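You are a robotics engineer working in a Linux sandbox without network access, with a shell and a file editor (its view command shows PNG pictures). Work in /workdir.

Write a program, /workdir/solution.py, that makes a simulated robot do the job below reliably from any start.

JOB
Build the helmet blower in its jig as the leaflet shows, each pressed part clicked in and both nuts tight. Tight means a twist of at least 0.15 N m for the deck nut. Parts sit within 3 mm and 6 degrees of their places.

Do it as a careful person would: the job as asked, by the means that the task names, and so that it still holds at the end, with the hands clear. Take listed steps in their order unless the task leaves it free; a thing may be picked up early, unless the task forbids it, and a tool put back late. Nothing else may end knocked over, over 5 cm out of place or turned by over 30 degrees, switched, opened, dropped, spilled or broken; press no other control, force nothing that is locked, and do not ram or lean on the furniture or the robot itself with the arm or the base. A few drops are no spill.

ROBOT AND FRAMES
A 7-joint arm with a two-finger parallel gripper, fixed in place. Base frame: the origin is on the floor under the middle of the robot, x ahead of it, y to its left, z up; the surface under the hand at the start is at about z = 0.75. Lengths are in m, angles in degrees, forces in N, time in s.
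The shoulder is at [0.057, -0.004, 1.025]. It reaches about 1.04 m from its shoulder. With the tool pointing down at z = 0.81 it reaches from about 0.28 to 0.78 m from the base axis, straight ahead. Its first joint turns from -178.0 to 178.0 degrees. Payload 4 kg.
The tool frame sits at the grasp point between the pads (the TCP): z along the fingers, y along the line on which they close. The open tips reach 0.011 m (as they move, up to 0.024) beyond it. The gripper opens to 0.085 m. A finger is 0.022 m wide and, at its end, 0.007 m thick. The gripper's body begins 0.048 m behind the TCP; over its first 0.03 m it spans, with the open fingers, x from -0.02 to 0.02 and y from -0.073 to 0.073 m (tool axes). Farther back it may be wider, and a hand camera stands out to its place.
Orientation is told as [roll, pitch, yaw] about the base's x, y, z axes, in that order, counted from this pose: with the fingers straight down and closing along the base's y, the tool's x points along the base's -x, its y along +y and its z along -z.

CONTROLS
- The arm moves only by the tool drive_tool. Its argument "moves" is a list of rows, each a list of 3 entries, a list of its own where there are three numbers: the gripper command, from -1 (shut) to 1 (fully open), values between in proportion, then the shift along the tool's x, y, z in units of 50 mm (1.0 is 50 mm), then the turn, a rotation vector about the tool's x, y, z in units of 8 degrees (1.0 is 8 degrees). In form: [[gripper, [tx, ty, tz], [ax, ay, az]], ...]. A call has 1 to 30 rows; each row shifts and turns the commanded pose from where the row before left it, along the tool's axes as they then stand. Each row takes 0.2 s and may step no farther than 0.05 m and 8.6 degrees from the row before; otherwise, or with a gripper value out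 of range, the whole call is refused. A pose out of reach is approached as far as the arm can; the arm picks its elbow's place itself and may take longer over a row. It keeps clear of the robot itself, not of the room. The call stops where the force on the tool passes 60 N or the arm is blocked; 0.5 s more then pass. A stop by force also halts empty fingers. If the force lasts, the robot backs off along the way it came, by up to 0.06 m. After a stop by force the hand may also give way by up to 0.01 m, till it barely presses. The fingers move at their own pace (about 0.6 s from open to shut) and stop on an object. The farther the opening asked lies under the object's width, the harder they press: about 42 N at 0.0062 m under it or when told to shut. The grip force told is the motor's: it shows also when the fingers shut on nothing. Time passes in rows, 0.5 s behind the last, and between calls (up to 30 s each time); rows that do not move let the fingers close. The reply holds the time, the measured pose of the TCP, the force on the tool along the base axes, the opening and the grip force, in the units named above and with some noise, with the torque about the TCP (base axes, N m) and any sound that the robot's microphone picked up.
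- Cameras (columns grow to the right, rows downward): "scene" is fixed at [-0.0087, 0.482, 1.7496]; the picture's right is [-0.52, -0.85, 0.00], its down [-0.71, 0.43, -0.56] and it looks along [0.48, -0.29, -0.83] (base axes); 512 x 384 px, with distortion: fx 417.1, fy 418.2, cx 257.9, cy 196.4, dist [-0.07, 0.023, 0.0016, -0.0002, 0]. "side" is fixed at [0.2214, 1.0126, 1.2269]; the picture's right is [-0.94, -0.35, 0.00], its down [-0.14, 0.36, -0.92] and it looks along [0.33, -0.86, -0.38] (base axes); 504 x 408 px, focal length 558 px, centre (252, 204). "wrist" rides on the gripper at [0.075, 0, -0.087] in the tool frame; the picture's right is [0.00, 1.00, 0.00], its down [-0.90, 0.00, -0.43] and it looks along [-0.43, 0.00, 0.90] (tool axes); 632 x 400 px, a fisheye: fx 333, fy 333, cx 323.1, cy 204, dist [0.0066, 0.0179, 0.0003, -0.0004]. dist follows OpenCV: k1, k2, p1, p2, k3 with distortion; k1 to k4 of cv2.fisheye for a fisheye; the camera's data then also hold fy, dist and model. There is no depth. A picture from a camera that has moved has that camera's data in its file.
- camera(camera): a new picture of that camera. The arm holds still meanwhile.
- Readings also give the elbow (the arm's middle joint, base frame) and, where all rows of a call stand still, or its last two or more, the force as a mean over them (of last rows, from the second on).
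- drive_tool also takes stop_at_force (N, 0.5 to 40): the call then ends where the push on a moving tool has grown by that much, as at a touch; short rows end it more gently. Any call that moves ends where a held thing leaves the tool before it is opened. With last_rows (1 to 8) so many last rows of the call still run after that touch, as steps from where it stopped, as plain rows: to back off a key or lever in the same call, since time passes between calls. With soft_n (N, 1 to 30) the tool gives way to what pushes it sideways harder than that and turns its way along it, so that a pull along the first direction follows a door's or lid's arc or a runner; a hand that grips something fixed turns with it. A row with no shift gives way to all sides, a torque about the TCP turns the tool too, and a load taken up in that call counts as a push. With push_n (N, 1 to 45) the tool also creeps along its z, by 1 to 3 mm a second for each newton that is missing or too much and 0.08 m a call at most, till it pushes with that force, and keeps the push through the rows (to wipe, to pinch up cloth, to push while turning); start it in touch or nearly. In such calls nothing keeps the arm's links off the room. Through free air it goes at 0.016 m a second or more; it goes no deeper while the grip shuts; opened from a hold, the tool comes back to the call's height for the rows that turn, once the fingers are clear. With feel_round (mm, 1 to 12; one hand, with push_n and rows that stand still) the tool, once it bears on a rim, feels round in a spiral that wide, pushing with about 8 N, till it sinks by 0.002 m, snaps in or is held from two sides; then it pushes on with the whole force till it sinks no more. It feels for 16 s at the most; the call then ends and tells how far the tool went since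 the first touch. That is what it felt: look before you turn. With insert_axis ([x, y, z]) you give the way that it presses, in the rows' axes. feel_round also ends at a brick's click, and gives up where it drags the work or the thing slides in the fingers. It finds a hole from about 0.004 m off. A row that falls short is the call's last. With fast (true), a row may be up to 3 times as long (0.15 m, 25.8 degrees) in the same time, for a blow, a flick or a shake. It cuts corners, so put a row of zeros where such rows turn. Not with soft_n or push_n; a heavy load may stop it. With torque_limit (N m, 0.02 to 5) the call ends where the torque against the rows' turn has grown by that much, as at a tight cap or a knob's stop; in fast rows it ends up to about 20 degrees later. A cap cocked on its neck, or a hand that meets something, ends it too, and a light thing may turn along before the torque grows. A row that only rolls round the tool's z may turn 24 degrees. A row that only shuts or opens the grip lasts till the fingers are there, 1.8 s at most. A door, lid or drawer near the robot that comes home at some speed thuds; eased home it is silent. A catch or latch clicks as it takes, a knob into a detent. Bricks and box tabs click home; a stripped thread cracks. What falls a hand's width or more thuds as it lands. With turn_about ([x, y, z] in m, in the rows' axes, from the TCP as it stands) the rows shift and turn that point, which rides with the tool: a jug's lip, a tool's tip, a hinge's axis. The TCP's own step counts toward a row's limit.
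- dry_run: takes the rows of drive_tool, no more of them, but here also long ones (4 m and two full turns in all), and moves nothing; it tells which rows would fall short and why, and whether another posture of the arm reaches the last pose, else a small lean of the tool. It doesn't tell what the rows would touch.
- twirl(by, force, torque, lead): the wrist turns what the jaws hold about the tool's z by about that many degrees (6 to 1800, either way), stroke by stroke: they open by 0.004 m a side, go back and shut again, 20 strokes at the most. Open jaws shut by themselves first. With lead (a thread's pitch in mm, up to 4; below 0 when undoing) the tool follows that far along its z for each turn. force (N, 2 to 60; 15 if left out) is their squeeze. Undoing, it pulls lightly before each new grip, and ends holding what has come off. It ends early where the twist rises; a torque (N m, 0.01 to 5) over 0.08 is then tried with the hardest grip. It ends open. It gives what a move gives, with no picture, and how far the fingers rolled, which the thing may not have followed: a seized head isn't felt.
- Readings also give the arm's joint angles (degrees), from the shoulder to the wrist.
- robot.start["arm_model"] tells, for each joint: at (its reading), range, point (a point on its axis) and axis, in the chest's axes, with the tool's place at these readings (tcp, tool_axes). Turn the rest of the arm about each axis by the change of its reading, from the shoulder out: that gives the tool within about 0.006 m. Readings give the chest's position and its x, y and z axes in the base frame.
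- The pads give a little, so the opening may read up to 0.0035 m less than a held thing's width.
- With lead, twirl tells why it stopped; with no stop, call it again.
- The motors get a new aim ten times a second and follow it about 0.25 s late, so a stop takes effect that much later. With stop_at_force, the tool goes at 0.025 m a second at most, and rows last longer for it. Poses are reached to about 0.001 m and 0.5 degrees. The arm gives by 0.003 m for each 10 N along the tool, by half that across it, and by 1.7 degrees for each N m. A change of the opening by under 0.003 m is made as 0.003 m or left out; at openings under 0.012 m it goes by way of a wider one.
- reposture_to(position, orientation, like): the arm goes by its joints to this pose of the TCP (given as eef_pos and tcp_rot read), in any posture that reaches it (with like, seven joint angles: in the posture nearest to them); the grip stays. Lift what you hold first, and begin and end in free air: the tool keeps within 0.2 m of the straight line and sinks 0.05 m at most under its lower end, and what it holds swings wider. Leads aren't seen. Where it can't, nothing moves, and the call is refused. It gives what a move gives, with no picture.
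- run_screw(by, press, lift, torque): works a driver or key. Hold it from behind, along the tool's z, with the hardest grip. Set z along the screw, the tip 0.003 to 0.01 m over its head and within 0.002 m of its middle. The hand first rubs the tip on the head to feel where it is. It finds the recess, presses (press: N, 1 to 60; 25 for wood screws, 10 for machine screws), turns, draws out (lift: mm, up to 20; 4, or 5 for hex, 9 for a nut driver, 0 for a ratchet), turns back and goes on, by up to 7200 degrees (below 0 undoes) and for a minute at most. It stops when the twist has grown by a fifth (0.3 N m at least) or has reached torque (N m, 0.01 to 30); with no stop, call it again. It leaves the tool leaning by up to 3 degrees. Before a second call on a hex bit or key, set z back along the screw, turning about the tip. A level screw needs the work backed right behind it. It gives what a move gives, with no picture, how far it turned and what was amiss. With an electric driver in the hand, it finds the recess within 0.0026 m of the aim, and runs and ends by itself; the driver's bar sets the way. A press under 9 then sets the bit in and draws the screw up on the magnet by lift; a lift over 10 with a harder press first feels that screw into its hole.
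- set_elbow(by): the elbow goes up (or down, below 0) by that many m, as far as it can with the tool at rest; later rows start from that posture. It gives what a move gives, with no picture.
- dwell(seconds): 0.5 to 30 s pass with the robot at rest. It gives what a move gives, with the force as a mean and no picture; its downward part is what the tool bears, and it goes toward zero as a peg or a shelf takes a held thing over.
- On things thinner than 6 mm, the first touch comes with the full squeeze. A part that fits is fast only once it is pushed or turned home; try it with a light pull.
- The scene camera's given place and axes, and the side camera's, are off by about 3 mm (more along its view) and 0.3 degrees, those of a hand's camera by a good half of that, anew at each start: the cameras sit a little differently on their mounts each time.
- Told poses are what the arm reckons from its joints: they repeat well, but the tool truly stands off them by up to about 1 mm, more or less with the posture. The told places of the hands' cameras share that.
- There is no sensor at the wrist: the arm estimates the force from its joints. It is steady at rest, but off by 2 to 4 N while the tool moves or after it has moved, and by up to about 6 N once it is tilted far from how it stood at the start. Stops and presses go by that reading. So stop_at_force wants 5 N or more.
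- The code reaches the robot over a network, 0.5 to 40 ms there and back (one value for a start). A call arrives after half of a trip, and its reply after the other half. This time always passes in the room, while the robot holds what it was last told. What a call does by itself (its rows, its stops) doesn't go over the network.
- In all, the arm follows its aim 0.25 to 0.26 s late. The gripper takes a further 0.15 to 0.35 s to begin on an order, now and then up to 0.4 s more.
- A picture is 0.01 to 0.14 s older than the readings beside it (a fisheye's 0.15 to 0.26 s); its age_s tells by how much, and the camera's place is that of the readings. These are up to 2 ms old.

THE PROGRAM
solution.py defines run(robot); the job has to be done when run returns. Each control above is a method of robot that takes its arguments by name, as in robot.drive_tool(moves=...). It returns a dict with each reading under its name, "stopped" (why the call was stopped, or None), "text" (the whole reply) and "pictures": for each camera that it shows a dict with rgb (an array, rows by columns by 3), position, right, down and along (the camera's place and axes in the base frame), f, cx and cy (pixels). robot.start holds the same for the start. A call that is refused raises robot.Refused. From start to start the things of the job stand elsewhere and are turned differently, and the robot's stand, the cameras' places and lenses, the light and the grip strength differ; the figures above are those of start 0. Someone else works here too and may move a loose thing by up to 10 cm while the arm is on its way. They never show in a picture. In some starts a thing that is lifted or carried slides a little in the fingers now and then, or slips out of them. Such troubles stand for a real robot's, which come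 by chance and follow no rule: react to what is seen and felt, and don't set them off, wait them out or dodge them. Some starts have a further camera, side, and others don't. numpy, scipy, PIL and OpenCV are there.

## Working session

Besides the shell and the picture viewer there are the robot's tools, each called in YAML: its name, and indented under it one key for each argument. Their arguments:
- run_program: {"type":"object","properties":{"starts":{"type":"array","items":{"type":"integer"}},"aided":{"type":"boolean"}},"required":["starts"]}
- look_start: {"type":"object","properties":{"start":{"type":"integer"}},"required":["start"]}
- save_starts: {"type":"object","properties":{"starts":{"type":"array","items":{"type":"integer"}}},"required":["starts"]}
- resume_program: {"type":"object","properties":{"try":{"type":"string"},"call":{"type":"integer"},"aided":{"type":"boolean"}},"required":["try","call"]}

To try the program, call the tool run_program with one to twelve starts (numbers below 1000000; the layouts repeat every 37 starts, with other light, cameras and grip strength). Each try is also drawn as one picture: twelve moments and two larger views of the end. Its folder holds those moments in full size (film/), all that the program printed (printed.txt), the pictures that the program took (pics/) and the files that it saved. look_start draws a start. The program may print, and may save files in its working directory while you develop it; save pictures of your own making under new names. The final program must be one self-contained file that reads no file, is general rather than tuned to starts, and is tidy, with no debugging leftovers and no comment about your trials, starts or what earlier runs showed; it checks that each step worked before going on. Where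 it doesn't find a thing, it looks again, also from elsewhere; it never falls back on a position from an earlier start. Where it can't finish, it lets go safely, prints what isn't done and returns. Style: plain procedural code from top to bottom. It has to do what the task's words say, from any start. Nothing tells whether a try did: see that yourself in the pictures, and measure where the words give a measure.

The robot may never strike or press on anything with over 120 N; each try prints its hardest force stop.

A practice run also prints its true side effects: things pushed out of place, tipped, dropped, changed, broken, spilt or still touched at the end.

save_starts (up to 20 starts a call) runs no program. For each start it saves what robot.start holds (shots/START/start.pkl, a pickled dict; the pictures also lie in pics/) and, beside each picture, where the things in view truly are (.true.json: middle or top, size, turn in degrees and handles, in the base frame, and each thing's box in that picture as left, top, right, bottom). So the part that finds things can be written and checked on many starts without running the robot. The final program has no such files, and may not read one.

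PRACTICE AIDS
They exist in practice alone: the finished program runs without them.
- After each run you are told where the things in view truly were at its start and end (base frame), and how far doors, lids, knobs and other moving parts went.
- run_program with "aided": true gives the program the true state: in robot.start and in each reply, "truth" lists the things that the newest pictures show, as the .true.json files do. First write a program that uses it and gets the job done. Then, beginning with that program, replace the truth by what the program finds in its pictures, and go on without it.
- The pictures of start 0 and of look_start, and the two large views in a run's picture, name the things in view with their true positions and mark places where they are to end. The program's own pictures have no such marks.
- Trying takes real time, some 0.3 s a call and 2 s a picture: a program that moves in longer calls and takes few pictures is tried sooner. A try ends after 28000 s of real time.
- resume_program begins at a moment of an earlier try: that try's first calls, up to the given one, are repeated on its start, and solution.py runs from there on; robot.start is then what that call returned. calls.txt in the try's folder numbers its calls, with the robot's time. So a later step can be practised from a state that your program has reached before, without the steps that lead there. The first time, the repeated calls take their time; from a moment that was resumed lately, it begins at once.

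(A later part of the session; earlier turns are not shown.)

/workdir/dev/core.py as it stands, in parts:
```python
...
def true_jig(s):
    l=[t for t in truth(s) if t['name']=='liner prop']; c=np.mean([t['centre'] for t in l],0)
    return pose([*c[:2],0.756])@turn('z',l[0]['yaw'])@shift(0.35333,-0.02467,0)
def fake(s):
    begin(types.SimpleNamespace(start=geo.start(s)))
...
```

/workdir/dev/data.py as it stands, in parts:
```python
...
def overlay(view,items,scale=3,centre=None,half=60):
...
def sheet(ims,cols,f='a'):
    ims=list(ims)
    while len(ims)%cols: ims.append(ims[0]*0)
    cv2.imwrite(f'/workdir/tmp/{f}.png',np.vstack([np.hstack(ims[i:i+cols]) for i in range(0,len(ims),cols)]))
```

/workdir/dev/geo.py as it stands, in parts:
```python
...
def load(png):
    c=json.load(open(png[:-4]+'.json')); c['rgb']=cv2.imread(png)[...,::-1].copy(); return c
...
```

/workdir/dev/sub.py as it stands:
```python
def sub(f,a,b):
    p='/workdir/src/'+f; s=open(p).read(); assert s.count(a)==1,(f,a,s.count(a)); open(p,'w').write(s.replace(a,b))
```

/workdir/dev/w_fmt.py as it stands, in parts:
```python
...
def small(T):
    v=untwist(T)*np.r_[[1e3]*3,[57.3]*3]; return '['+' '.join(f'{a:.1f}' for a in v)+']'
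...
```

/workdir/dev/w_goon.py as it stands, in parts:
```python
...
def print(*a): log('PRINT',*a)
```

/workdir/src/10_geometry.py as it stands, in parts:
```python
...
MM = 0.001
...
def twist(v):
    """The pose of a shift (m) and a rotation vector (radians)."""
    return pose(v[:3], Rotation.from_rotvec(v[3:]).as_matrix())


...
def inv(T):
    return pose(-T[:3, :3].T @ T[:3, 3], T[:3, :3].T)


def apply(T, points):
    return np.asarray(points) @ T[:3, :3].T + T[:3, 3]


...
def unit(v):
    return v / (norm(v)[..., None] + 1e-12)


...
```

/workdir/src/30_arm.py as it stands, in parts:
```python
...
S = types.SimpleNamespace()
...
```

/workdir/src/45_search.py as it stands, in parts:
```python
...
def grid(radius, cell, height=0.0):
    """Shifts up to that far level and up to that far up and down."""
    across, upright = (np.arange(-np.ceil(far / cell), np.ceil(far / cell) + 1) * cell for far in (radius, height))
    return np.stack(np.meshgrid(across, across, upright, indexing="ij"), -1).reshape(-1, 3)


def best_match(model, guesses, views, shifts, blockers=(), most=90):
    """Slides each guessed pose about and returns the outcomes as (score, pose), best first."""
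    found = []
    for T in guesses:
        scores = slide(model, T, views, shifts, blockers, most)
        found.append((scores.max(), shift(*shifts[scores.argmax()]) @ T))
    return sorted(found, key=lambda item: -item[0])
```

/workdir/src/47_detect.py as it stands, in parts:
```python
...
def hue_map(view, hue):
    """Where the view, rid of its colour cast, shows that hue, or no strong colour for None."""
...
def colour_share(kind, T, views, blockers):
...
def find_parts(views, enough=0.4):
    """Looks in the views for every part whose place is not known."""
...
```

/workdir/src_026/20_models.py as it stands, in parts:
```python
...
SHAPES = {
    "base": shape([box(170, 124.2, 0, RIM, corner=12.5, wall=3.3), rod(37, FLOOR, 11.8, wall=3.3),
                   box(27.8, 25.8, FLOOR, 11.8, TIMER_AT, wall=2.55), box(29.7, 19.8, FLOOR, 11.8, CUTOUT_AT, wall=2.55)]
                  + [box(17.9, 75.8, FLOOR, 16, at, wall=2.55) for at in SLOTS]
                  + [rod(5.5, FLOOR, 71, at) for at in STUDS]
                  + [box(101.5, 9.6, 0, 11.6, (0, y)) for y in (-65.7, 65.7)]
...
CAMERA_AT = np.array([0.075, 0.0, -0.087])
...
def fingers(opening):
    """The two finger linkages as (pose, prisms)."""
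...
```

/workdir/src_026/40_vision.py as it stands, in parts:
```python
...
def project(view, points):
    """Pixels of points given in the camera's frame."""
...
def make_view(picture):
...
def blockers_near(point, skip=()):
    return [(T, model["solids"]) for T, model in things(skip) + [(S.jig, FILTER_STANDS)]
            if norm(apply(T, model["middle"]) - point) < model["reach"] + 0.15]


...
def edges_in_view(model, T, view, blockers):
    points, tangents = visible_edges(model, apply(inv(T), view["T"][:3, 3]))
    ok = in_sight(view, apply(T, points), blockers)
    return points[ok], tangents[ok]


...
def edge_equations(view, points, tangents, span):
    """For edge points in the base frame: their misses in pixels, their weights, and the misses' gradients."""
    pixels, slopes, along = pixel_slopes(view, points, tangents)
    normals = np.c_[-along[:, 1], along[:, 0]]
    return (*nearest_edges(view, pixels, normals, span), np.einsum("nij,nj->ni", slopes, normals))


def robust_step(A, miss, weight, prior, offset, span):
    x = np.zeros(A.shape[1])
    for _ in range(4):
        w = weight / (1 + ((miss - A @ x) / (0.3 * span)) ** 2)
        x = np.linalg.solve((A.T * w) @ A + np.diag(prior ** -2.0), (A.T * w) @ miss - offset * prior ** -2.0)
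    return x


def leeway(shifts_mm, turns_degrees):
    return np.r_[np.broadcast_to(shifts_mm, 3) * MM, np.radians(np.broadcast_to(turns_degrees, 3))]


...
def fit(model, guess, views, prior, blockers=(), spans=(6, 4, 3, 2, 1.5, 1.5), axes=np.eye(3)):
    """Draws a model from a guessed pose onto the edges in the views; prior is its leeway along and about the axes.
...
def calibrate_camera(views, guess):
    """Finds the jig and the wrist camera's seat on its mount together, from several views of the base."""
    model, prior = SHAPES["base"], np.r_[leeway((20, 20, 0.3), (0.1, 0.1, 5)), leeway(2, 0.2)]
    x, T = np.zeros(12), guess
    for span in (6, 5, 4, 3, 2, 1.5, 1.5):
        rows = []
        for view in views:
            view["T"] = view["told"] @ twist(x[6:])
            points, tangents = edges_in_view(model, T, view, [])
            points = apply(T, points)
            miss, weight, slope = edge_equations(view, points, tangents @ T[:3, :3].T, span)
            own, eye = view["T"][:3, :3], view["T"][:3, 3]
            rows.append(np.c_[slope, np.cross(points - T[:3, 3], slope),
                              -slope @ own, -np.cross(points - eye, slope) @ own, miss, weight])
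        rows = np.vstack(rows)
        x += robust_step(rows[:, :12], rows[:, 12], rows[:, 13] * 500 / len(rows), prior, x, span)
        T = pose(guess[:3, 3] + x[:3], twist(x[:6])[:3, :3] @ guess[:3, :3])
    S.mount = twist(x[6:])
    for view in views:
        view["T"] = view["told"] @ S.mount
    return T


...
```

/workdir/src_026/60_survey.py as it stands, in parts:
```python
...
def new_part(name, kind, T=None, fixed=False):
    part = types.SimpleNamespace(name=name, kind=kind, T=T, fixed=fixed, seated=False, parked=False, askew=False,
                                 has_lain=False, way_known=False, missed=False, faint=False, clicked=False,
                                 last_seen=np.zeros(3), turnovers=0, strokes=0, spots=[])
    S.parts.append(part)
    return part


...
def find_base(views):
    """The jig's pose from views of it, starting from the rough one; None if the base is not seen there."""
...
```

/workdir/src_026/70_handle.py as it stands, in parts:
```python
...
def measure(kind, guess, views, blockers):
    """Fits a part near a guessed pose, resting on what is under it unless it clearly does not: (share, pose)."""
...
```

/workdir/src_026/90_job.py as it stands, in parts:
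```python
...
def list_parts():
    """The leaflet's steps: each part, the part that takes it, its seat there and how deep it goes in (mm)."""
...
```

View /workdir/runs/026_start269/film.png

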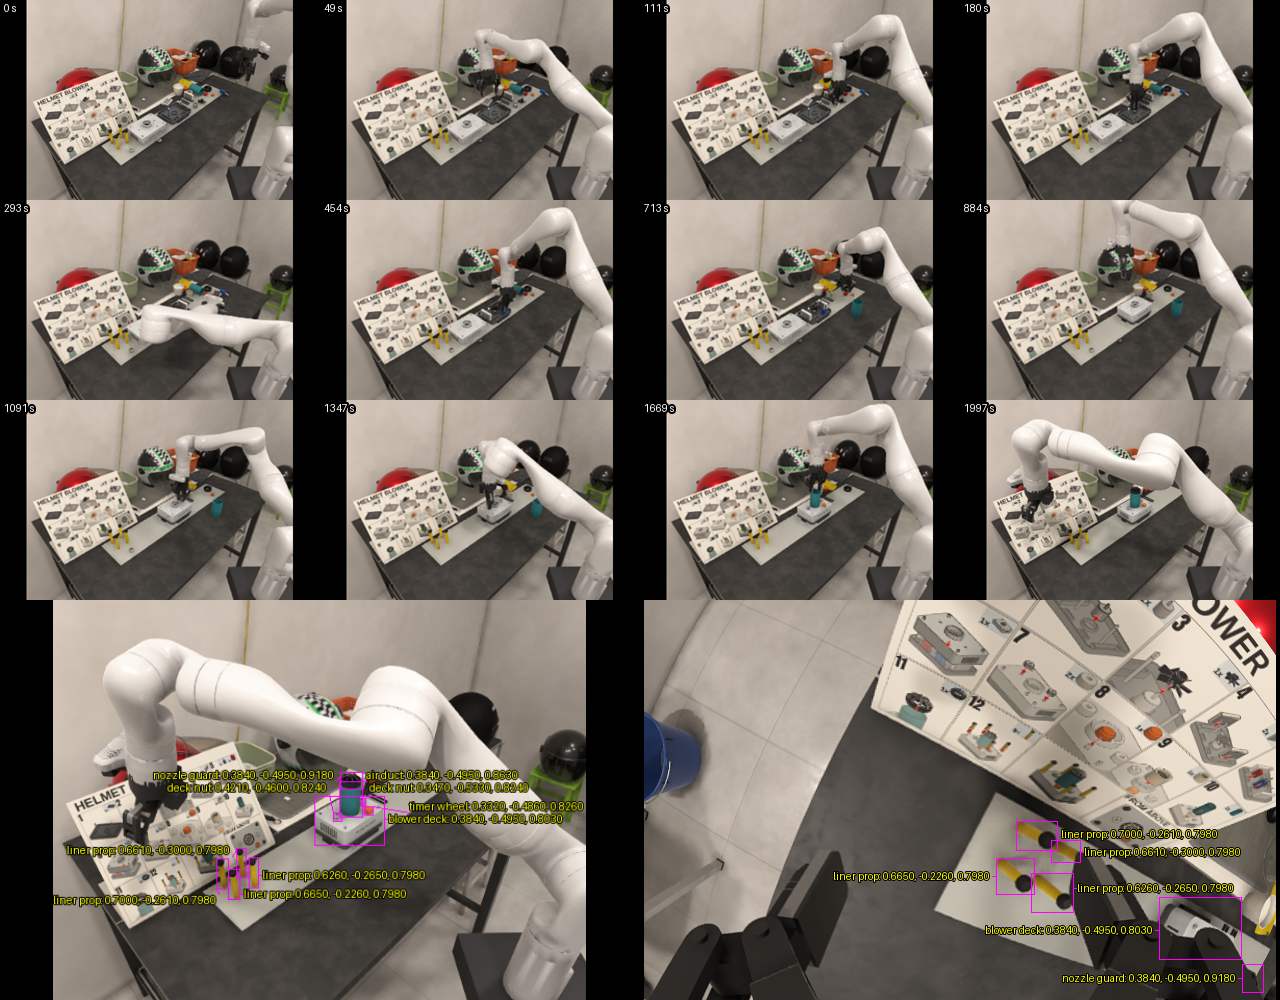

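```bash
cd /workdir && ls runs/026_start269 runs/026_start269/pics | head -30; ls runs/026_start269/pics | wc -l; cat dev/pics.py; cat dev/core.py; ls dev; tail -n 130 runs/026_start269/calls.txt | cut -c1-110 | grep camera | head -80
```

```text
runs/026_start269:
calls.txt
film
film.png
pics
printed.txt
solution.py

runs/026_start269/pics:
000_scene.json
000_scene.png
000_side.json
000_side.png
000_wrist.json
000_wrist.png
005_wrist.json
005_wrist.png
007_wrist.json
007_wrist.png
010_wrist.json
010_wrist.png
012_wrist.json
012_wrist.png
014_wrist.json
014_wrist.png
017_wrist.json
017_wrist.png
019_wrist.json
019_wrist.png
021_wrist.json
400
# pics.py run cols scale call... : wrist pictures by call number
import sys,glob,pickle,cv2,numpy as np
d='/workdir/runs/'+sys.argv[1]; cols=int(sys.argv[2]); sc=float(sys.argv[3])
L=pickle.load(open(d+'/looks.pkl','rb')); fs=sorted(glob.glob(d+'/pics/*wrist.png'))[-len(L):]; calls=np.array([l['call'] for l in L]); ims=[]
for c in sys.argv[4:]:
    k=int(np.abs(calls-int(c)).argmin()); im=cv2.resize((255*(cv2.imread(fs[k])/255.)**0.75).astype(np.uint8),None,fx=sc,fy=sc,interpolation=cv2.INTER_AREA)
    cv2.putText(im,str(calls[k]),(4,16),0,0.6,(0,255,255),2); ims.append(im)
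while len(ims)%cols: ims.append(ims[0]*0)
cv2.imwrite('/workdir/tmp/a.png',np.vstack([np.hstack(ims[i:i+cols]) for i in range(0,len(ims),cols)]))
import glob,sys,time
sys.path.insert(0,'/workdir/dev')
for f in sorted(glob.glob('/workdir/src/*.py')): exec(compile(open(f).read(),f,'exec'))
import geo,json,pickle
def truth(s):
    th={}
    for f in glob.glob(f'/workdir/shots/{s%37}/pics/*.true.json'):
        for t in json.load(open(f))['things']: th[(t['name'],tuple(t['centre']))]=t
    return list(th.values())
def true_jig(s):
    l=[t for t in truth(s) if t['name']=='liner prop']; c=np.mean([t['centre'] for t in l],0)
    return pose([*c[:2],0.756])@turn('z',l[0]['yaw'])@shift(0.35333,-0.02467,0)
def fake(s):
    begin(types.SimpleNamespace(start=geo.start(s)))
exec(open('/workdir/dev/data.py').read())
def load_state(run,call):
    s=int(run.split('start')[-1]); fake(s if s<40 else s%37)
    vars(S).update(pickle.load(open(f'/workdir/runs/{run}/state{call}.pkl','rb')))
exec(open('/workdir/dev/w_fmt.py').read())
def log(*a): print(*a)
build.py
core.py
crop.py
data.py
g1.py
g2.py
g3.py
g4.py
g5.py
geo.py
hand0.py
ins.py
jig0.py
lg.sh
lib0.py
lr.sh
m1.py
m2.py
m3.py
measure.py
mont.py
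moved.py
ov.py
pics.py
slides.py
slips.py
sub.py
t1.py
t10.py
t11.py
t12.py
t13.py
t14.py
t15.py
t16.py
t2.py
t3.py
t4.py
t5.py
t6.py
t7.py
t8.py
t9.py
unused.py
w_drop.py
w_explore.py
w_flip.py
w_fmt.py
w_goon.py
w_log.py
w_push.py
x_pop.py
x_pop2.py
x_press.py
x_pull.py
x_survey.py
937 1783.2 s camera
939 1787.0 s camera
941 1792.4 s camera
949 1803.0 s camera
966 1836.0 s camera
968 1840.3 s camera
971 1845.3 s camera
973 1847.7 s camera
975 1849.8 s camera
977 1854.2 s camera
979 1857.9 s camera
981 1861.2 s camera
984 1868.2 s camera
986 1872.5 s camera
989 1877.8 s camera
991 1880.1 s camera
993 1882.2 s camera
995 1886.6 s camera
997 1890.3 s camera
999 1893.6 s camera
1001 1910.6 s camera
1003 1912.5 s camera
1005 1914.2 s camera
1007 1916.4 s camera
1009 1919.1 s camera
1011 1925.1 s camera
1013 1928.4 s camera
1015 1931.6 s camera
1017 1953.8 s camera
1019 1955.8 s camera
1021 1957.8 s camera
1023 1959.9 s camera
1025 1961.7 s camera
1029 1965.4 s camera
1031 1967.4 s camera
1035 1971.2 s camera
1037 1973.0 s camera
1039 1975.5 s camera
1041 1978.7 s camera
1043 1980.5 s camera
1045 1982.2 s camera
1047 1984.0 s camera
```

```bash
cd /workdir && cat dev/data.py | head -60; cat runs/026_start269/pics/005_wrist.json; ls runs/026_start269/pics | grep png | tr '\n' ' '; head -70 runs/026_start269/calls.txt | tr '\n' ';'; echo; sed -n 900,975p runs/026_start269/calls.txt | tr '\n' ';'
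```

```text
# offline access to a run's wrist pictures as views
import os
def run_views(run,keep=lambda k,l:True):
    d=glob.glob(f'/workdir/runs/{run}')[0]; s=int(d.split('start')[-1]); 
    fake(s%37 if s>39 else s)
    looks=pickle.load(open(d+'/looks.pkl','rb')); fs=sorted(glob.glob(d+'/pics/*wrist.png'))[-len(looks):]
    if os.path.exists(d+'/calib.npy'): S.jig,S.mount=np.load(d+'/calib.npy')
    else: S.jig,S.mount=looks[-1]['jig'],looks[-1]['mount']
    out=[]
    for k,(f,l) in enumerate(zip(fs,looks)):
        if not keep(k,l): continue
        v=make_view(geo.load(f)); v['T']=v['told']@S.mount; v['tool']=l['tool']; v['hand']=[(l['tool']@T,p) for T,p in fingers(l['width'])]; v['look']=l; v['time']=l.get('time'); out.append(v)
    return out
def overlay(view,items,scale=3,centre=None,half=60):
    im=view['rgb'][...,::-1]; im=(255*(im/255.)**0.7).astype(np.uint8)
    o=np.zeros(2)
    if centre is not None:
        c=project(view,apply(inv(view['T']),centre)); o=np.round(c-half); im=cv2.warpAffine(im,np.array([[1,0,-o[0]],[0,1,-o[1]]]),(2*half,2*half))
    im=cv2.resize(im,None,fx=scale,fy=scale,interpolation=cv2.INTER_CUBIC)
    for k,(T,m) in enumerate(items):
        p,_=edges_in_view(m,T,view,[])
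        for q in (project(view,apply(inv(view['T'])@T,p))-o+0.5)*scale-0.5: cv2.circle(im,(int(q[0]*4),int(q[1]*4)),3,[(0,255,0),(255,0,255),(0,255,255)][k%3],-1,cv2.LINE_AA,2)
    return im
def sheet(ims,cols,f='a'):
    ims=list(ims)
    while len(ims)%cols: ims.append(ims[0]*0)
    cv2.imwrite(f'/workdir/tmp/{f}.png',np.vstack([np.hstack(ims[i:i+cols]) for i in range(0,len(ims),cols)]))
{"position": [0.6848, -0.2243, 1.0376], "right": [-0.7126, -0.7016, -0.0036], "down": [-0.7006, 0.7112, 0.0579], "along": [-0.038, 0.0439, -0.9983], "f": 333.0, "cx": 323.1, "cy": 204.0, "fy": 333.0, "dist": [0.0066, 0.0179, 0.0003, -0.0004], "model": "fisheye", "age_s": 0.233}000_scene.png 000_side.png 000_wrist.png 005_wrist.png 007_wrist.png 010_wrist.png 012_wrist.png 014_wrist.png 017_wrist.png 019_wrist.png 021_wrist.png 024_wrist.png 026_wrist.png 028_wrist.png 033_wrist.png 037_wrist.png 042_wrist.png 044_wrist.png 047_wrist.png 049_wrist.png 052_wrist.png 056_wrist.png 059_wrist.png 062_wrist.png 065_wrist.png 067_wrist.png 076_wrist.png 078_wrist.png 081_wrist.png 090_wrist.png 1002_wrist.png 1004_wrist.png 1006_wrist.png 1014_wrist.png 1031_wrist.png 1033_wrist.png 1036_wrist.png 1038_wrist.png 1040_wrist.png 1043_wrist.png 1045_wrist.png 1047_wrist.png 1050_wrist.png 1052_wrist.png 1055_wrist.png 1057_wrist.png 1059_wrist.png 1061_wrist.png 1063_wrist.png 1065_wrist.png 1067_wrist.png 1069_wrist.png 1071_wrist.png 1073_wrist.png 1075_wrist.png 1077_wrist.png 1079_wrist.png 1081_wrist.png 1084_wrist.png 1086_wrist.png 1088_wrist.png 1090_wrist.png 1092_wrist.png 1096_wrist.png 1098_wrist.png 1102_wrist.png 1104_wrist.png 1106_wrist.png 1108_wrist.png 1110_wrist.png 1112_wrist.png 1114_wrist.png 111_wrist.png 114_wrist.png 116_wrist.png 125_wrist.png 145_wrist.png 148_wrist.png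 150_wrist.png 159_wrist.png 172_wrist.png 175_wrist.png 177_wrist.png 190_wrist.png 193_wrist.png 195_wrist.png 208_wrist.png 211_wrist.png 213_wrist.png 221_wrist.png 235_wrist.png 237_wrist.png 239_wrist.png 247_wrist.png 249_wrist.png 251_wrist.png 264_wrist.png 267_wrist.png 269_wrist.png 277_wrist.png 301_wrist.png 303_wrist.png 305_wrist.png 307_wrist.png 310_wrist.png 312_wrist.png 315_wrist.png 317_wrist.png 320_wrist.png 322_wrist.png 325_wrist.png 327_wrist.png 329_wrist.png 331_wrist.png 334_wrist.png 336_wrist.png 338_wrist.png 351_wrist.png 353_wrist.png 356_wrist.png 364_wrist.png 379_wrist.png 381_wrist.png 385_wrist.png 387_wrist.png 390_wrist.png 392_wrist.png 394_wrist.png 396_wrist.png 398_wrist.png 400_wrist.png 403_wrist.png 406_wrist.png 408_wrist.png 420_wrist.png 422_wrist.png 425_wrist.png 437_wrist.png 439_wrist.png 441_wrist.png 448_wrist.png 451_wrist.png 453_wrist.png 465_wrist.png 467_wrist.png 469_wrist.png 478_wrist.png 495_wrist.png 497_wrist.png 500_wrist.png 508_wrist.png 520_wrist.png 522_wrist.png 524_wrist.png 526_wrist.png 529_wrist.png 531_wrist.png 534_wrist.png 536_wrist.png 538_wrist.png 545_wrist.png 547_wrist.png 549_wrist.png 557_wrist.png 570_wrist.png 583_wrist.png 728_wrist.png 730_wrist.png 733_wrist.png 735_wrist.png 737_wrist.png 739_wrist.png 741_wrist.png 743_wrist.png 747_wrist.png 749_wrist.png 751_wrist.png 759_wrist.png 851_wrist.png 853_wrist.png 856_wrist.png 863_wrist.png 865_wrist.png 867_wrist.png 875_wrist.png 893_wrist.png 895_wrist.png 898_wrist.png 906_wrist.png 918_wrist.png 920_wrist.png 922_wrist.png 931_wrist.png 951_wrist.png 953_wrist.png 955_wrist.png 963_wrist.png 980_wrist.png 982_wrist.png 984_wrist.png 1 1.9 s drive_tool;2 7.0 s reposture_to;3 9.3 s drive_tool;4 9.3 s camera;5 11.0 s drive_tool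;6 11.0 s camera;7 12.7 s drive_tool;8 12.7 s camera;9 14.5 s drive_tool;10 14.5 s camera;11 16.2 s drive_tool;12 16.2 s camera;13 17.9 s drive_tool;14 17.9 s camera;15 19.6 s drive_tool;16 19.6 s camera;17 21.2 s drive_tool;18 21.2 s camera;19 23.1 s drive_tool;20 23.1 s camera;21 25.1 s drive_tool;22 25.1 s camera;23 27.0 s drive_tool;24 27.0 s camera;25 28.9 s drive_tool;26 29.8 s drive_tool;27 30.9 s drive_tool;28 30.9 s camera;29 36.8 s drive_tool;30 37.7 s drive_tool;31 37.7 s camera;32 40.6 s drive_tool;33 41.5 s drive_tool;34 42.8 s drive_tool;35 42.8 s camera;36 46.2 s drive_tool;37 46.2 s camera;38 48.8 s drive_tool;39 48.8 s camera;40 51.7 s drive_tool;41 51.7 s camera;42 54.6 s drive_tool;43 54.6 s camera;44 66.7 s drive_tool;45 70.4 s drive_tool;46 70.4 s camera;47 75.1 s drive_tool;48 75.1 s camera;49 76.6 s drive_tool;50 78.6 s drive_tool;51 78.6 s camera;52 83.7 s drive_tool;53 83.8 s camera;54 88.0 s drive_tool;55 88.0 s camera;56 89.2 s drive_tool;57 90.3 s drive_tool;58 91.4 s drive_tool;59 92.5 s drive_tool;60 94.0 s drive_tool;61 95.5 s drive_tool;62 95.5 s camera;63 99.0 s drive_tool;64 99.0 s camera;65 104.7 s drive_tool;66 104.7 s camera;67 105.7 s drive_tool;68 107.8 s drive_tool;69 109.3 s drive_tool;70 110.6 s drive_tool;
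900 1704.4 s drive_tool;901 1706.7 s drive_tool;902 1708.0 s drive_tool;903 1709.3 s drive_tool;904 1718.1 s drive_tool;905 1719.4 s drive_tool;906 1720.7 s drive_tool;907 1722.2 s drive_tool;908 1723.7 s drive_tool;909 1725.6 s drive_tool;910 1727.9 s drive_tool;911 1731.0 s drive_tool;912 1732.2 s drive_tool;913 1733.3 s drive_tool;914 1735.3 s drive_tool;915 1736.6 s drive_tool;916 1736.6 s camera;917 1741.0 s drive_tool;918 1741.0 s camera;919 1750.9 s drive_tool;920 1750.9 s camera;921 1751.7 s drive_tool;922 1753.6 s drive_tool;923 1755.6 s drive_tool;924 1756.7 s drive_tool;925 1759.7 s drive_tool;926 1761.6 s drive_tool;927 1764.1 s drive_tool;928 1765.6 s drive_tool;929 1767.1 s drive_tool;930 1768.6 s drive_tool;931 1771.7 s drive_tool;932 1776.5 s drive_tool;933 1777.8 s drive_tool;934 1778.9 s drive_tool;935 1780.4 s drive_tool;936 1783.2 s drive_tool;937 1783.2 s camera;938 1787.0 s drive_tool;939 1787.0 s camera;940 1792.4 s drive_tool;941 1792.4 s camera;942 1793.2 s drive_tool;943 1795.1 s drive_tool;944 1796.6 s drive_tool;945 1797.7 s drive_tool;946 1801.0 s drive_tool;947 1802.1 s drive_tool;948 1803.0 s drive_tool;949 1803.0 s camera;950 1803.9 s drive_tool;951 1806.3 s drive_tool;952 1807.6 s drive_tool;953 1808.9 s drive_tool;954 1814.8 s drive_tool;955 1816.5 s drive_tool;956 1818.2 s drive_tool;957 1819.7 s drive_tool;958 1821.2 s drive_tool;959 1823.1 s drive_tool;960 1824.3 s drive_tool;961 1828.6 s drive_tool;962 1829.9 s drive_tool;963 1831.0 s drive_tool;964 1832.7 s drive_tool;965 1836.0 s drive_tool;966 1836.0 s camera;967 1840.3 s drive_tool;968 1840.3 s camera;969 1842.2 s drive_tool;970 1845.3 s drive_tool;971 1845.3 s camera;972 1847.7 s drive_tool;973 1847.7 s camera;974 1849.8 s drive_tool;975 1849.8 s camera;
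```

```bash
cd /workdir && cat > dev/u1.py <<'EOF'
exec(open('/workdir/dev/core.py').read())
def debug(kind,guesses,found): print(kind,[round(g[0],2) for g in guesses],[(round(s,2),np.round(apply(T,SHAPES[kind]['middle']),3).tolist()) for s,T in found])
def trace(*a): pass
def against_truth(*a): return ''
def pics_of(run):
    return sorted(glob.glob(f'/workdir/runs/{run}/pics/*wrist.png'),key=lambda f:int(os.path.basename(f).split('_')[0]))[1:]
def cams_of(run):
    return [int(l.split()[0]) for l in open(f'/workdir/runs/{run}/calls.txt') if l.rstrip().endswith('camera')]
CAM=np.eye(4); CAM[:3,3]=CAMERA_AT; _a=unit(np.array([-0.43,0,0.9])); CAM[:3,:3]=np.array([[0,1,0],np.cross(_a,[0,1,0]),_a]).T
def view_of(f,width=0.085):
    v=make_view(geo.load(f)); v['T']=v['told']@S.mount; v['tool']=v['told']@inv(CAM); v['hand']=[(v['tool']@T,p) for T,p in fingers(width)]; v['time']=0; return v
def setup(run):
    s=int(run.split('start')[-1]); fake(s%37); list_parts()
    fs=pics_of(run); S.jig=true_jig(s)
    base=new_part('base','base',S.jig,fixed=True)
    close=[view_of(f) for f in fs[12:18]]
    base.T=S.jig=calibrate_camera(close,S.jig)
    return fs
EOF
cat > dev/u2.py <<'EOF'
exec(open('/workdir/dev/u1.py').read())
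run='026_start269'; fs=setup(run); cams=cams_of(run); print(len(fs),len(cams))
views=[view_of(f) for f in fs[:12]]
find_parts(views)
props=[p for p in S.parts if p.kind=='prop']
for p in props: print(p.name, None if p.T is None else np.round(p.T[:3,3],4))
ims=[]
for c in (966,968):
    f=fs[cams.index(c)]; v=view_of(f,0.06); print(f)
    for p in props:
        bl=blockers_near(p.T[:3,3],[p.name])
        print(p.name,'colour',round(colour_share('prop',p.T,[v],bl),2),'fit',round(measure('prop',p.T,[v],bl)[0],2))
        pts=apply(p.T,[(0,0,z) for z in (0.02,0.04,0.06)]); px=project(v,apply(inv(v['T']),pts)).astype(int); print(v['hsv'][px[:,1].clip(0,399),px[:,0].clip(0,631)].astype(int)*[2,1,1])
    ims.append(v['rgb'][...,::-1]); ims.append(np.repeat((hue_map(v,46)*255).astype(np.uint8)[...,None],3,2))
sheet(ims,2)
EOF
python3 dev/u2.py
```

```text
197 197
deck [np.float32(0.69), np.float32(0.33), np.float32(0.31), np.float32(0.26), np.float32(0.24), np.float32(0.23), np.float32(0.21), np.float32(0.21), np.float32(0.21), np.float32(0.2)] [(np.float64(0.67), [0.536, -0.344, 0.787])]
duct [np.float32(0.74), np.float32(0.46), np.float32(0.41), np.float32(0.4), np.float32(0.37), np.float32(0.3), np.float32(0.28), np.float32(0.25), np.float32(0.25), np.float32(0.24)] [(np.float64(0.69), [0.223, -0.731, 0.785])]
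prop [np.float32(0.65), np.float32(0.64), np.float32(0.48), np.float32(0.46), np.float32(0.38), np.float32(0.28), np.float32(0.27), np.float32(0.23), np.float32(0.22), np.float32(0.21), np.float32(0.17), np.float32(0.16), np.float32(0.15)] [(np.float64(0.61), [0.666, -0.225, 0.799]), (np.float64(0.66), [0.627, -0.264, 0.799]), (np.float64(0.63), [0.701, -0.26, 0.799]), (np.float64(0.6), [0.663, -0.299, 0.799])]
filter [np.float32(0.75), np.float32(0.62), np.float32(0.47), np.float32(0.47), np.float32(0.44), np.float32(0.43), np.float32(0.42), np.float32(0.41), np.float32(0.4), np.float32(0.38), np.float32(0.37)] [(np.float64(0.75), [0.424, -0.621, 0.757]), (np.float64(0.71), [0.286, -0.65, 0.781])]
heater [np.float32(0.71), np.float32(0.38), np.float32(0.34), np.float32(0.3), np.float32(0.26), np.float32(0.26), np.float32(0.25), np.float32(0.24), np.float32(0.22), np.float32(0.2)] [(np.float64(0.81), [0.276, -0.697, 0.772])]
guard [np.float32(0.52), np.float32(0.24), np.float32(0.21), np.float32(0.2), np.float32(0.2), np.float32(0.2), np.float32(0.2), np.float32(0.2), np.float32(0.2), np.float32(0.19)] [(np.float64(0.58), [0.138, -0.767, 0.775])]
fan [np.float32(0.31), np.float32(0.21), np.float32(0.2), np.float32(0.2), np.float32(0.2), np.float32(0.2), np.float32(0.2), np.float32(0.2), np.float32(0.19), np.float32(0.19)] [(np.float64(0.62), [0.203, -0.617, 0.767])]
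timer [np.float32(0.59), np.float32(0.33), np.float32(0.24), np.float32(0.2), np.float32(0.2), np.float32(0.19), np.float32(0.16), np.float32(0.16), np.float32(0.16), np.float32(0.16)] [(np.float64(0.74), [0.032, -0.717, 0.767])]
cutout [np.float32(0.7), np.float32(0.24), np.float32(0.17), np.float32(0.16), np.float32(0.15), np.float32(0.15), np.float32(0.13)] [(np.float64(0.69), [0.164, -0.704, 0.764])]
wheel [np.float32(0.84), np.float32(0.13), np.float32(0.12)] [(np.float64(0.71), [0.117, -0.696, 0.764])]
motor [np.float32(0.47), np.float32(0.32), np.float32(0.31), np.float32(0.3), np.float32(0.3), np.float32(0.3), np.float32(0.29), np.float32(0.29), np.float32(0.27), np.float32(0.27)] [(np.float64(0.55), [0.254, -0.561, 0.777])]
nut [np.float32(0.8), np.float32(0.7), np.float32(0.4), np.float32(0.26), np.float32(0.24), np.float32(0.24), np.float32(0.24), np.float32(0.24), np.float32(0.23), np.float32(0.21), np.float32(0.21)] [(np.float64(0.74), [0.472, -0.275, 0.756]), (np.float64(0.57), [0.601, -0.209, 0.762])]
prop 1 [ 0.6275 -0.2639  0.7565]
prop 2 [ 0.7014 -0.26    0.7568]
prop 3 [ 0.6664 -0.225   0.7566]
prop 4 [ 0.6627 -0.2987  0.7564]
/workdir/runs/026_start269/pics/1031_wrist.png
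measure 0.57(-338.4,5.0,0.1 yaw0.0 tilt0.9) 0.67(-337.6,4.7,0.0 yaw0.0 tilt0.0)
prop 1 colour 0.43 fit 0.67
[[ 44 180 130]
 [ 44 192 133]
 [ 44 193 127]]
measure 0.18(-387.5,53.3,5.2 yaw0.1 tilt4.3) 0.11(-389.7,55.3,0.0 yaw-0.0 tilt0.0)
prop 2 colour 0.0 fit 0.18
[[240   5  50]
 [270  10  50]
 [270  10  50]]
measure 0.58(-392.7,5.7,0.1 yaw0.0 tilt0.7) 0.68(-392.5,4.7,0.0 yaw0.0 tilt0.0)
prop 3 colour 0.48 fit 0.68
[[ 42 153 137]
 [ 44 165 136]
 [ 30  38  27]]
measure 0.47(-338.7,54.7,0.1 yaw0.0 tilt0.8) 0.55(-337.6,54.8,0.0 yaw0.0 tilt0.0)
prop 4 colour 0.38 fit 0.55
[[ 46 180 146]
 [ 46 193 157]
 [  0   8  32]]
/workdir/runs/026_start269/pics/1033_wrist.png
measure 0.51(-336.3,8.0,0.5 yaw-0.0 tilt0.8) 0.59(-337.7,8.0,0.0 yaw-0.0 tilt0.0)
prop 1 colour 0.51 fit 0.59
[[ 46 189 128]
 [ 46 200 135]
 [ 44 188  42]]
measure 0.50(-391.5,58.3,0.9 yaw-0.0 tilt0.8) 0.59(-393.2,58.6,0.0 yaw0.0 tilt0.0)
prop 2 colour 0.52 fit 0.59
[[ 46 209 121]
 [ 46 219 126]
 [ 46 217 113]]
measure 0.44(-391.6,7.6,0.9 yaw0.0 tilt3.1) 0.50(-392.4,7.9,0.0 yaw0.0 tilt0.0)
prop 3 colour 1.0 fit 0.5
[[ 46 197 109]
 [ 46 204 121]
 [ 46 184 101]]
measure 0.49(-336.5,57.9,0.8 yaw-0.0 tilt0.6) 0.58(-337.7,58.6,0.0 yaw-0.0 tilt0.0)
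prop 4 colour 0.49 fit 0.58
[[ 46 201 117]
 [ 46 212 131]
 [ 46 217 120]]
```

```bash
cd /workdir && cat > dev/u3.py <<'EOF'
exec(open('/workdir/dev/u1.py').read())
for run in sys.argv[1:]:
    s=int(run.split('start')[-1]); fake(s%37); list_parts(); fs=pics_of(run); S.jig=J=true_jig(s)
    views=[view_of(f) for f in fs[:12]]
    g=find_base(views); close=[view_of(f) for f in fs[12:18]]
    T=calibrate_camera(close,g)
    print(run,'rough',small(inv(J)@g),'fine',small(inv(J)@T),'mount',small(S.mount))
    for v in close:
        Tv,sh=fit(SHAPES['base'],T,[v],leeway((3,3,0.1),(0.01,0.01,1)))
        print('   ',round(sh,2),small(inv(T)@Tv),np.round(v['told'][:3,3],3),np.round(v['told'][:3,2],2))
    if len(sys.argv)==2: sheet([overlay(v,[(T,SHAPES['base'])],1) for v in close],2)
EOF
python3 dev/u3.py 026_start269; python3 dev/u3.py 026_start276 026_start288 026_start277 026_start270
```

```text
026_start269 rough [-3.9 0.3 0.0 0.0 0.0 -0.1] fine [-2.3 0.5 0.1 0.0 0.0 -0.1] mount [1.0 0.2 3.1 0.0 0.0 -0.0]
    0.34 [0.7 -0.0 -0.0 -0.0 -0.0 0.0] [ 0.289 -0.491  0.97 ] [ 0.43 -0.01 -0.9 ]
    0.78 [2.7 1.9 -0.0 0.0 -0.0 -0.0] [ 0.343 -0.58   0.972] [ 0.19  0.38 -0.9 ]
    0.77 [-0.2 0.0 0.0 -0.0 0.0 0.0] [ 0.39  -0.498  0.994] [-0.02  0.02 -1.  ]
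    0.76 [0.0 -0.0 -0.0 0.0 -0.0 -0.0] [ 0.46  -0.607  0.948] [-0.33  0.51 -0.8 ]
    0.47 [0.1 0.2 -0.0 0.0 -0.0 -0.0] [ 0.483 -0.487  0.973] [-0.43 -0.02 -0.9 ]
    0.3 [0.8 -1.1 -0.0 0.0 0.0 -0.1] [ 0.422 -0.403  0.972] [-0.16 -0.4  -0.9 ]
026_start276 rough [-1.7 0.8 0.0 -0.0 0.0 -0.2] fine [-0.6 0.5 0.1 -0.0 0.0 -0.3] mount [0.6 0.1 0.9 -0.0 0.1 0.0]
    0.75 [0.0 -0.1 0.0 -0.0 0.0 0.0] [ 0.288 -0.493  0.971] [ 0.43 -0.01 -0.9 ]
    0.73 [-0.0 0.1 0.0 -0.0 0.0 0.0] [ 0.342 -0.582  0.971] [ 0.2   0.39 -0.9 ]
    0.76 [0.1 -0.0 0.0 -0.0 0.0 0.0] [ 0.389 -0.499  0.994] [-0.01  0.02 -1.  ]
    0.74 [-0.1 -0.1 -0.0 -0.0 -0.0 0.0] [ 0.46  -0.61   0.946] [-0.33  0.51 -0.79]
    0.74 [0.1 -0.1 -0.0 0.0 0.0 -0.0] [ 0.483 -0.489  0.972] [-0.43 -0.03 -0.9 ]
    0.72 [-0.0 0.1 -0.0 -0.0 0.0 -0.1] [ 0.422 -0.405  0.971] [-0.16 -0.4  -0.9 ]
026_start288 rough [0.7 1.3 0.0 -0.0 -0.0 0.0] fine [0.6 0.3 0.4 0.0 -0.0 -0.0] mount [0.2 -0.7 5.3 0.1 0.1 -0.0]
    0.76 [0.1 -0.3 0.0 0.0 0.0 0.1] [ 0.285 -0.494  0.973] [ 0.43 -0.02 -0.9 ]
    0.74 [-0.2 0.0 0.0 0.0 0.0 0.0] [ 0.339 -0.583  0.972] [ 0.2   0.38 -0.9 ]
    0.77 [-0.6 0.4 0.0 0.0 0.0 0.1] [ 0.386 -0.502  0.994] [-0.02  0.02 -1.  ]
    0.76 [0.2 -0.2 -0.0 0.0 0.0 -0.0] [ 0.458 -0.612  0.947] [-0.34  0.51 -0.79]
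    0.77 [0.0 -0.0 0.0 0.0 -0.0 0.0] [ 0.48  -0.492  0.971] [-0.43 -0.03 -0.9 ]
    0.75 [0.1 0.1 0.0 0.0 -0.0 -0.0] [ 0.419 -0.407  0.972] [-0.16 -0.4  -0.9 ]
026_start277 rough [0.4 -0.8 0.0 0.0 -0.0 0.2] fine [0.5 -1.0 0.0 -0.0 -0.0 0.2] mount [-0.1 -0.2 1.2 0.0 0.0 -0.0]
    0.7 [0.0 0.1 0.0 -0.0 -0.0 0.0] [ 0.452 -0.15   0.972] [ 0.3   0.31 -0.9 ]
    0.64 [-0.0 -0.1 -0.0 -0.0 0.0 -0.0] [ 0.554 -0.172  0.972] [-0.15  0.4  -0.9 ]
    0.7 [-0.2 0.1 -0.0 0.0 -0.0 -0.0] [ 0.526 -0.081  0.994] [-0.03  0.   -1.  ]
    0.65 [0.2 -0.2 0.0 -0.0 0.0 0.1] [ 0.655 -0.104  0.947] [-0.6   0.1  -0.79]
    0.67 [0.1 0.0 0.0 -0.0 -0.0 -0.0] [ 0.582 -0.006  0.972] [-0.28 -0.33 -0.9 ]
    0.67 [-0.2 -0.1 0.0 -0.0 -0.0 -0.0] [0.479 0.007 0.972] [ 0.18 -0.39 -0.9 ]
026_start270 rough [-0.9 -2.2 0.0 -0.0 0.0 -0.2] fine [-0.4 0.6 0.1 -0.0 0.0 -0.2] mount [0.7 -2.1 0.8 0.1 0.1 0.0]
    0.73 [-0.1 0.0 -0.0 -0.0 0.0 0.0] [ 0.453 -0.149  0.972] [ 0.3   0.31 -0.9 ]
    0.67 [-0.1 0.0 0.0 -0.0 0.0 -0.0] [ 0.554 -0.17   0.972] [-0.15  0.4  -0.9 ]
    0.75 [0.0 0.0 0.0 0.0 0.0 -0.0] [ 0.527 -0.079  0.994] [-0.03  0.   -1.  ]
    0.69 [-0.0 -0.1 0.0 -0.0 0.0 0.0] [ 0.656 -0.102  0.947] [-0.6   0.1  -0.79]
    0.7 [0.1 0.2 -0.0 0.0 0.0 -0.0] [ 0.583 -0.004  0.972] [-0.28 -0.33 -0.9 ]
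    0.69 [0.0 -0.2 0.0 -0.0 -0.0 -0.0] [0.479 0.009 0.972] [ 0.18 -0.39 -0.9 ]
```

```bash
cd /workdir && cat > /tmp/e.py <<'EOF'
exec(open('dev/sub.py').read())
sub('40_vision.py', '''    x, T = np.zeros(12), guess
    for span in (6, 5, 4, 3, 2, 1.5, 1.5):
        rows = []
        for view in views:
            view["T"] = view["told"] @ twist(x[6:])
            points, tangents = edges_in_view(model, T, view, [])
            points = apply(T, points)
            miss, weight, slope = edge_equations(view, points, tangents @ T[:3, :3].T, span)
            own, eye = view["T"][:3, :3], view["T"][:3, 3]
            rows.append(np.c_[slope, np.cross(points - T[:3, 3], slope),
                              -slope @ own, -np.cross(points - eye, slope) @ own, miss, weight])
        rows = np.vstack(rows)
        x += robust_step(rows[:, :12], rows[:, 12], rows[:, 13] * 500 / len(rows), prior, x, span)
''', '''    x, T = np.zeros(12), guess
    for span, doubt in ((3, 15), (3, 6), (3, 1), (3, 0), (2, 0), (1.5, 0), (1.5, 0)):
        rows = []
        for view in views:
            view["T"] = view["told"] @ twist(x[6:])
            seen = best_match(model, [T], [view], grid(doubt * MM, 0.75 * MM), most=200)[0][1]
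            points, tangents = edges_in_view(model, seen, view, [])
            points = apply(seen, points)
            miss, weight, slope = edge_equations(view, points, tangents @ T[:3, :3].T, span)
            own, eye = view["T"][:3, :3], view["T"][:3, 3]
            rows.append(np.c_[slope, np.cross(points - T[:3, 3], slope), -slope @ own, -np.cross(points - eye, slope) @ own,
                              miss + slope @ (seen - T)[:3, 3], weight])
        rows = np.vstack(rows)
        x += robust_step(rows[:, :12], rows[:, 12], rows[:, 13] * 500 / len(rows), prior, x, span + doubt)
''')
EOF
python3 /tmp/e.py; time python3 dev/u3.py 026_start269 026_start288; ls runs | wc -l; ls -d runs/*/pics | wc -l; du -sh runs; df -h /workdir | tail -1
```

```text
026_start269 rough [-3.9 0.3 0.0 0.0 0.0 -0.1] fine [0.7 -0.9 0.1 0.0 -0.0 -0.1] mount [3.6 0.7 3.4 -0.0 0.2 -0.0]
    0.77 [0.2 -0.2 -0.0 -0.0 -0.0 0.0] [ 0.289 -0.491  0.97 ] [ 0.43 -0.01 -0.9 ]
    0.78 [-0.0 0.0 0.0 -0.0 -0.0 0.0] [ 0.343 -0.58   0.972] [ 0.19  0.38 -0.9 ]
    0.78 [-0.1 -0.0 0.0 -0.0 -0.0 0.0] [ 0.39  -0.498  0.994] [-0.02  0.02 -1.  ]
    0.77 [-0.0 -0.2 -0.0 -0.0 -0.0 -0.0] [ 0.46  -0.607  0.948] [-0.33  0.51 -0.8 ]
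    0.76 [-0.1 0.0 0.0 -0.0 -0.0 0.0] [ 0.483 -0.487  0.973] [-0.43 -0.02 -0.9 ]
    0.76 [0.1 0.2 0.0 -0.0 0.0 -0.0] [ 0.422 -0.403  0.972] [-0.16 -0.4  -0.9 ]
026_start288 rough [0.7 1.3 0.0 -0.0 -0.0 0.0] fine [0.6 0.3 0.4 0.0 -0.0 -0.0] mount [0.2 -0.7 5.3 0.1 0.1 -0.0]
    0.76 [0.1 -0.3 0.0 0.0 0.0 0.1] [ 0.285 -0.494  0.973] [ 0.43 -0.02 -0.9 ]
    0.74 [-0.2 0.0 0.0 0.0 0.0 0.0] [ 0.339 -0.583  0.972] [ 0.2   0.38 -0.9 ]
    0.77 [-0.6 0.4 0.0 0.0 0.0 0.1] [ 0.386 -0.502  0.994] [-0.02  0.02 -1.  ]
    0.76 [0.2 -0.2 -0.0 0.0 0.0 -0.0] [ 0.458 -0.612  0.947] [-0.34  0.51 -0.79]
    0.77 [0.0 -0.0 0.0 0.0 -0.0 0.0] [ 0.48  -0.492  0.971] [-0.43 -0.03 -0.9 ]
    0.75 [0.1 0.1 0.0 0.0 -0.0 -0.0] [ 0.419 -0.407  0.972] [-0.16 -0.4  -0.9 ]
164
164
6.1G	runs
/dev/vda        252G  7.6G   74G  10% /
real	0m9.934s
user	0m11.852s
sys	0m0.195s
```

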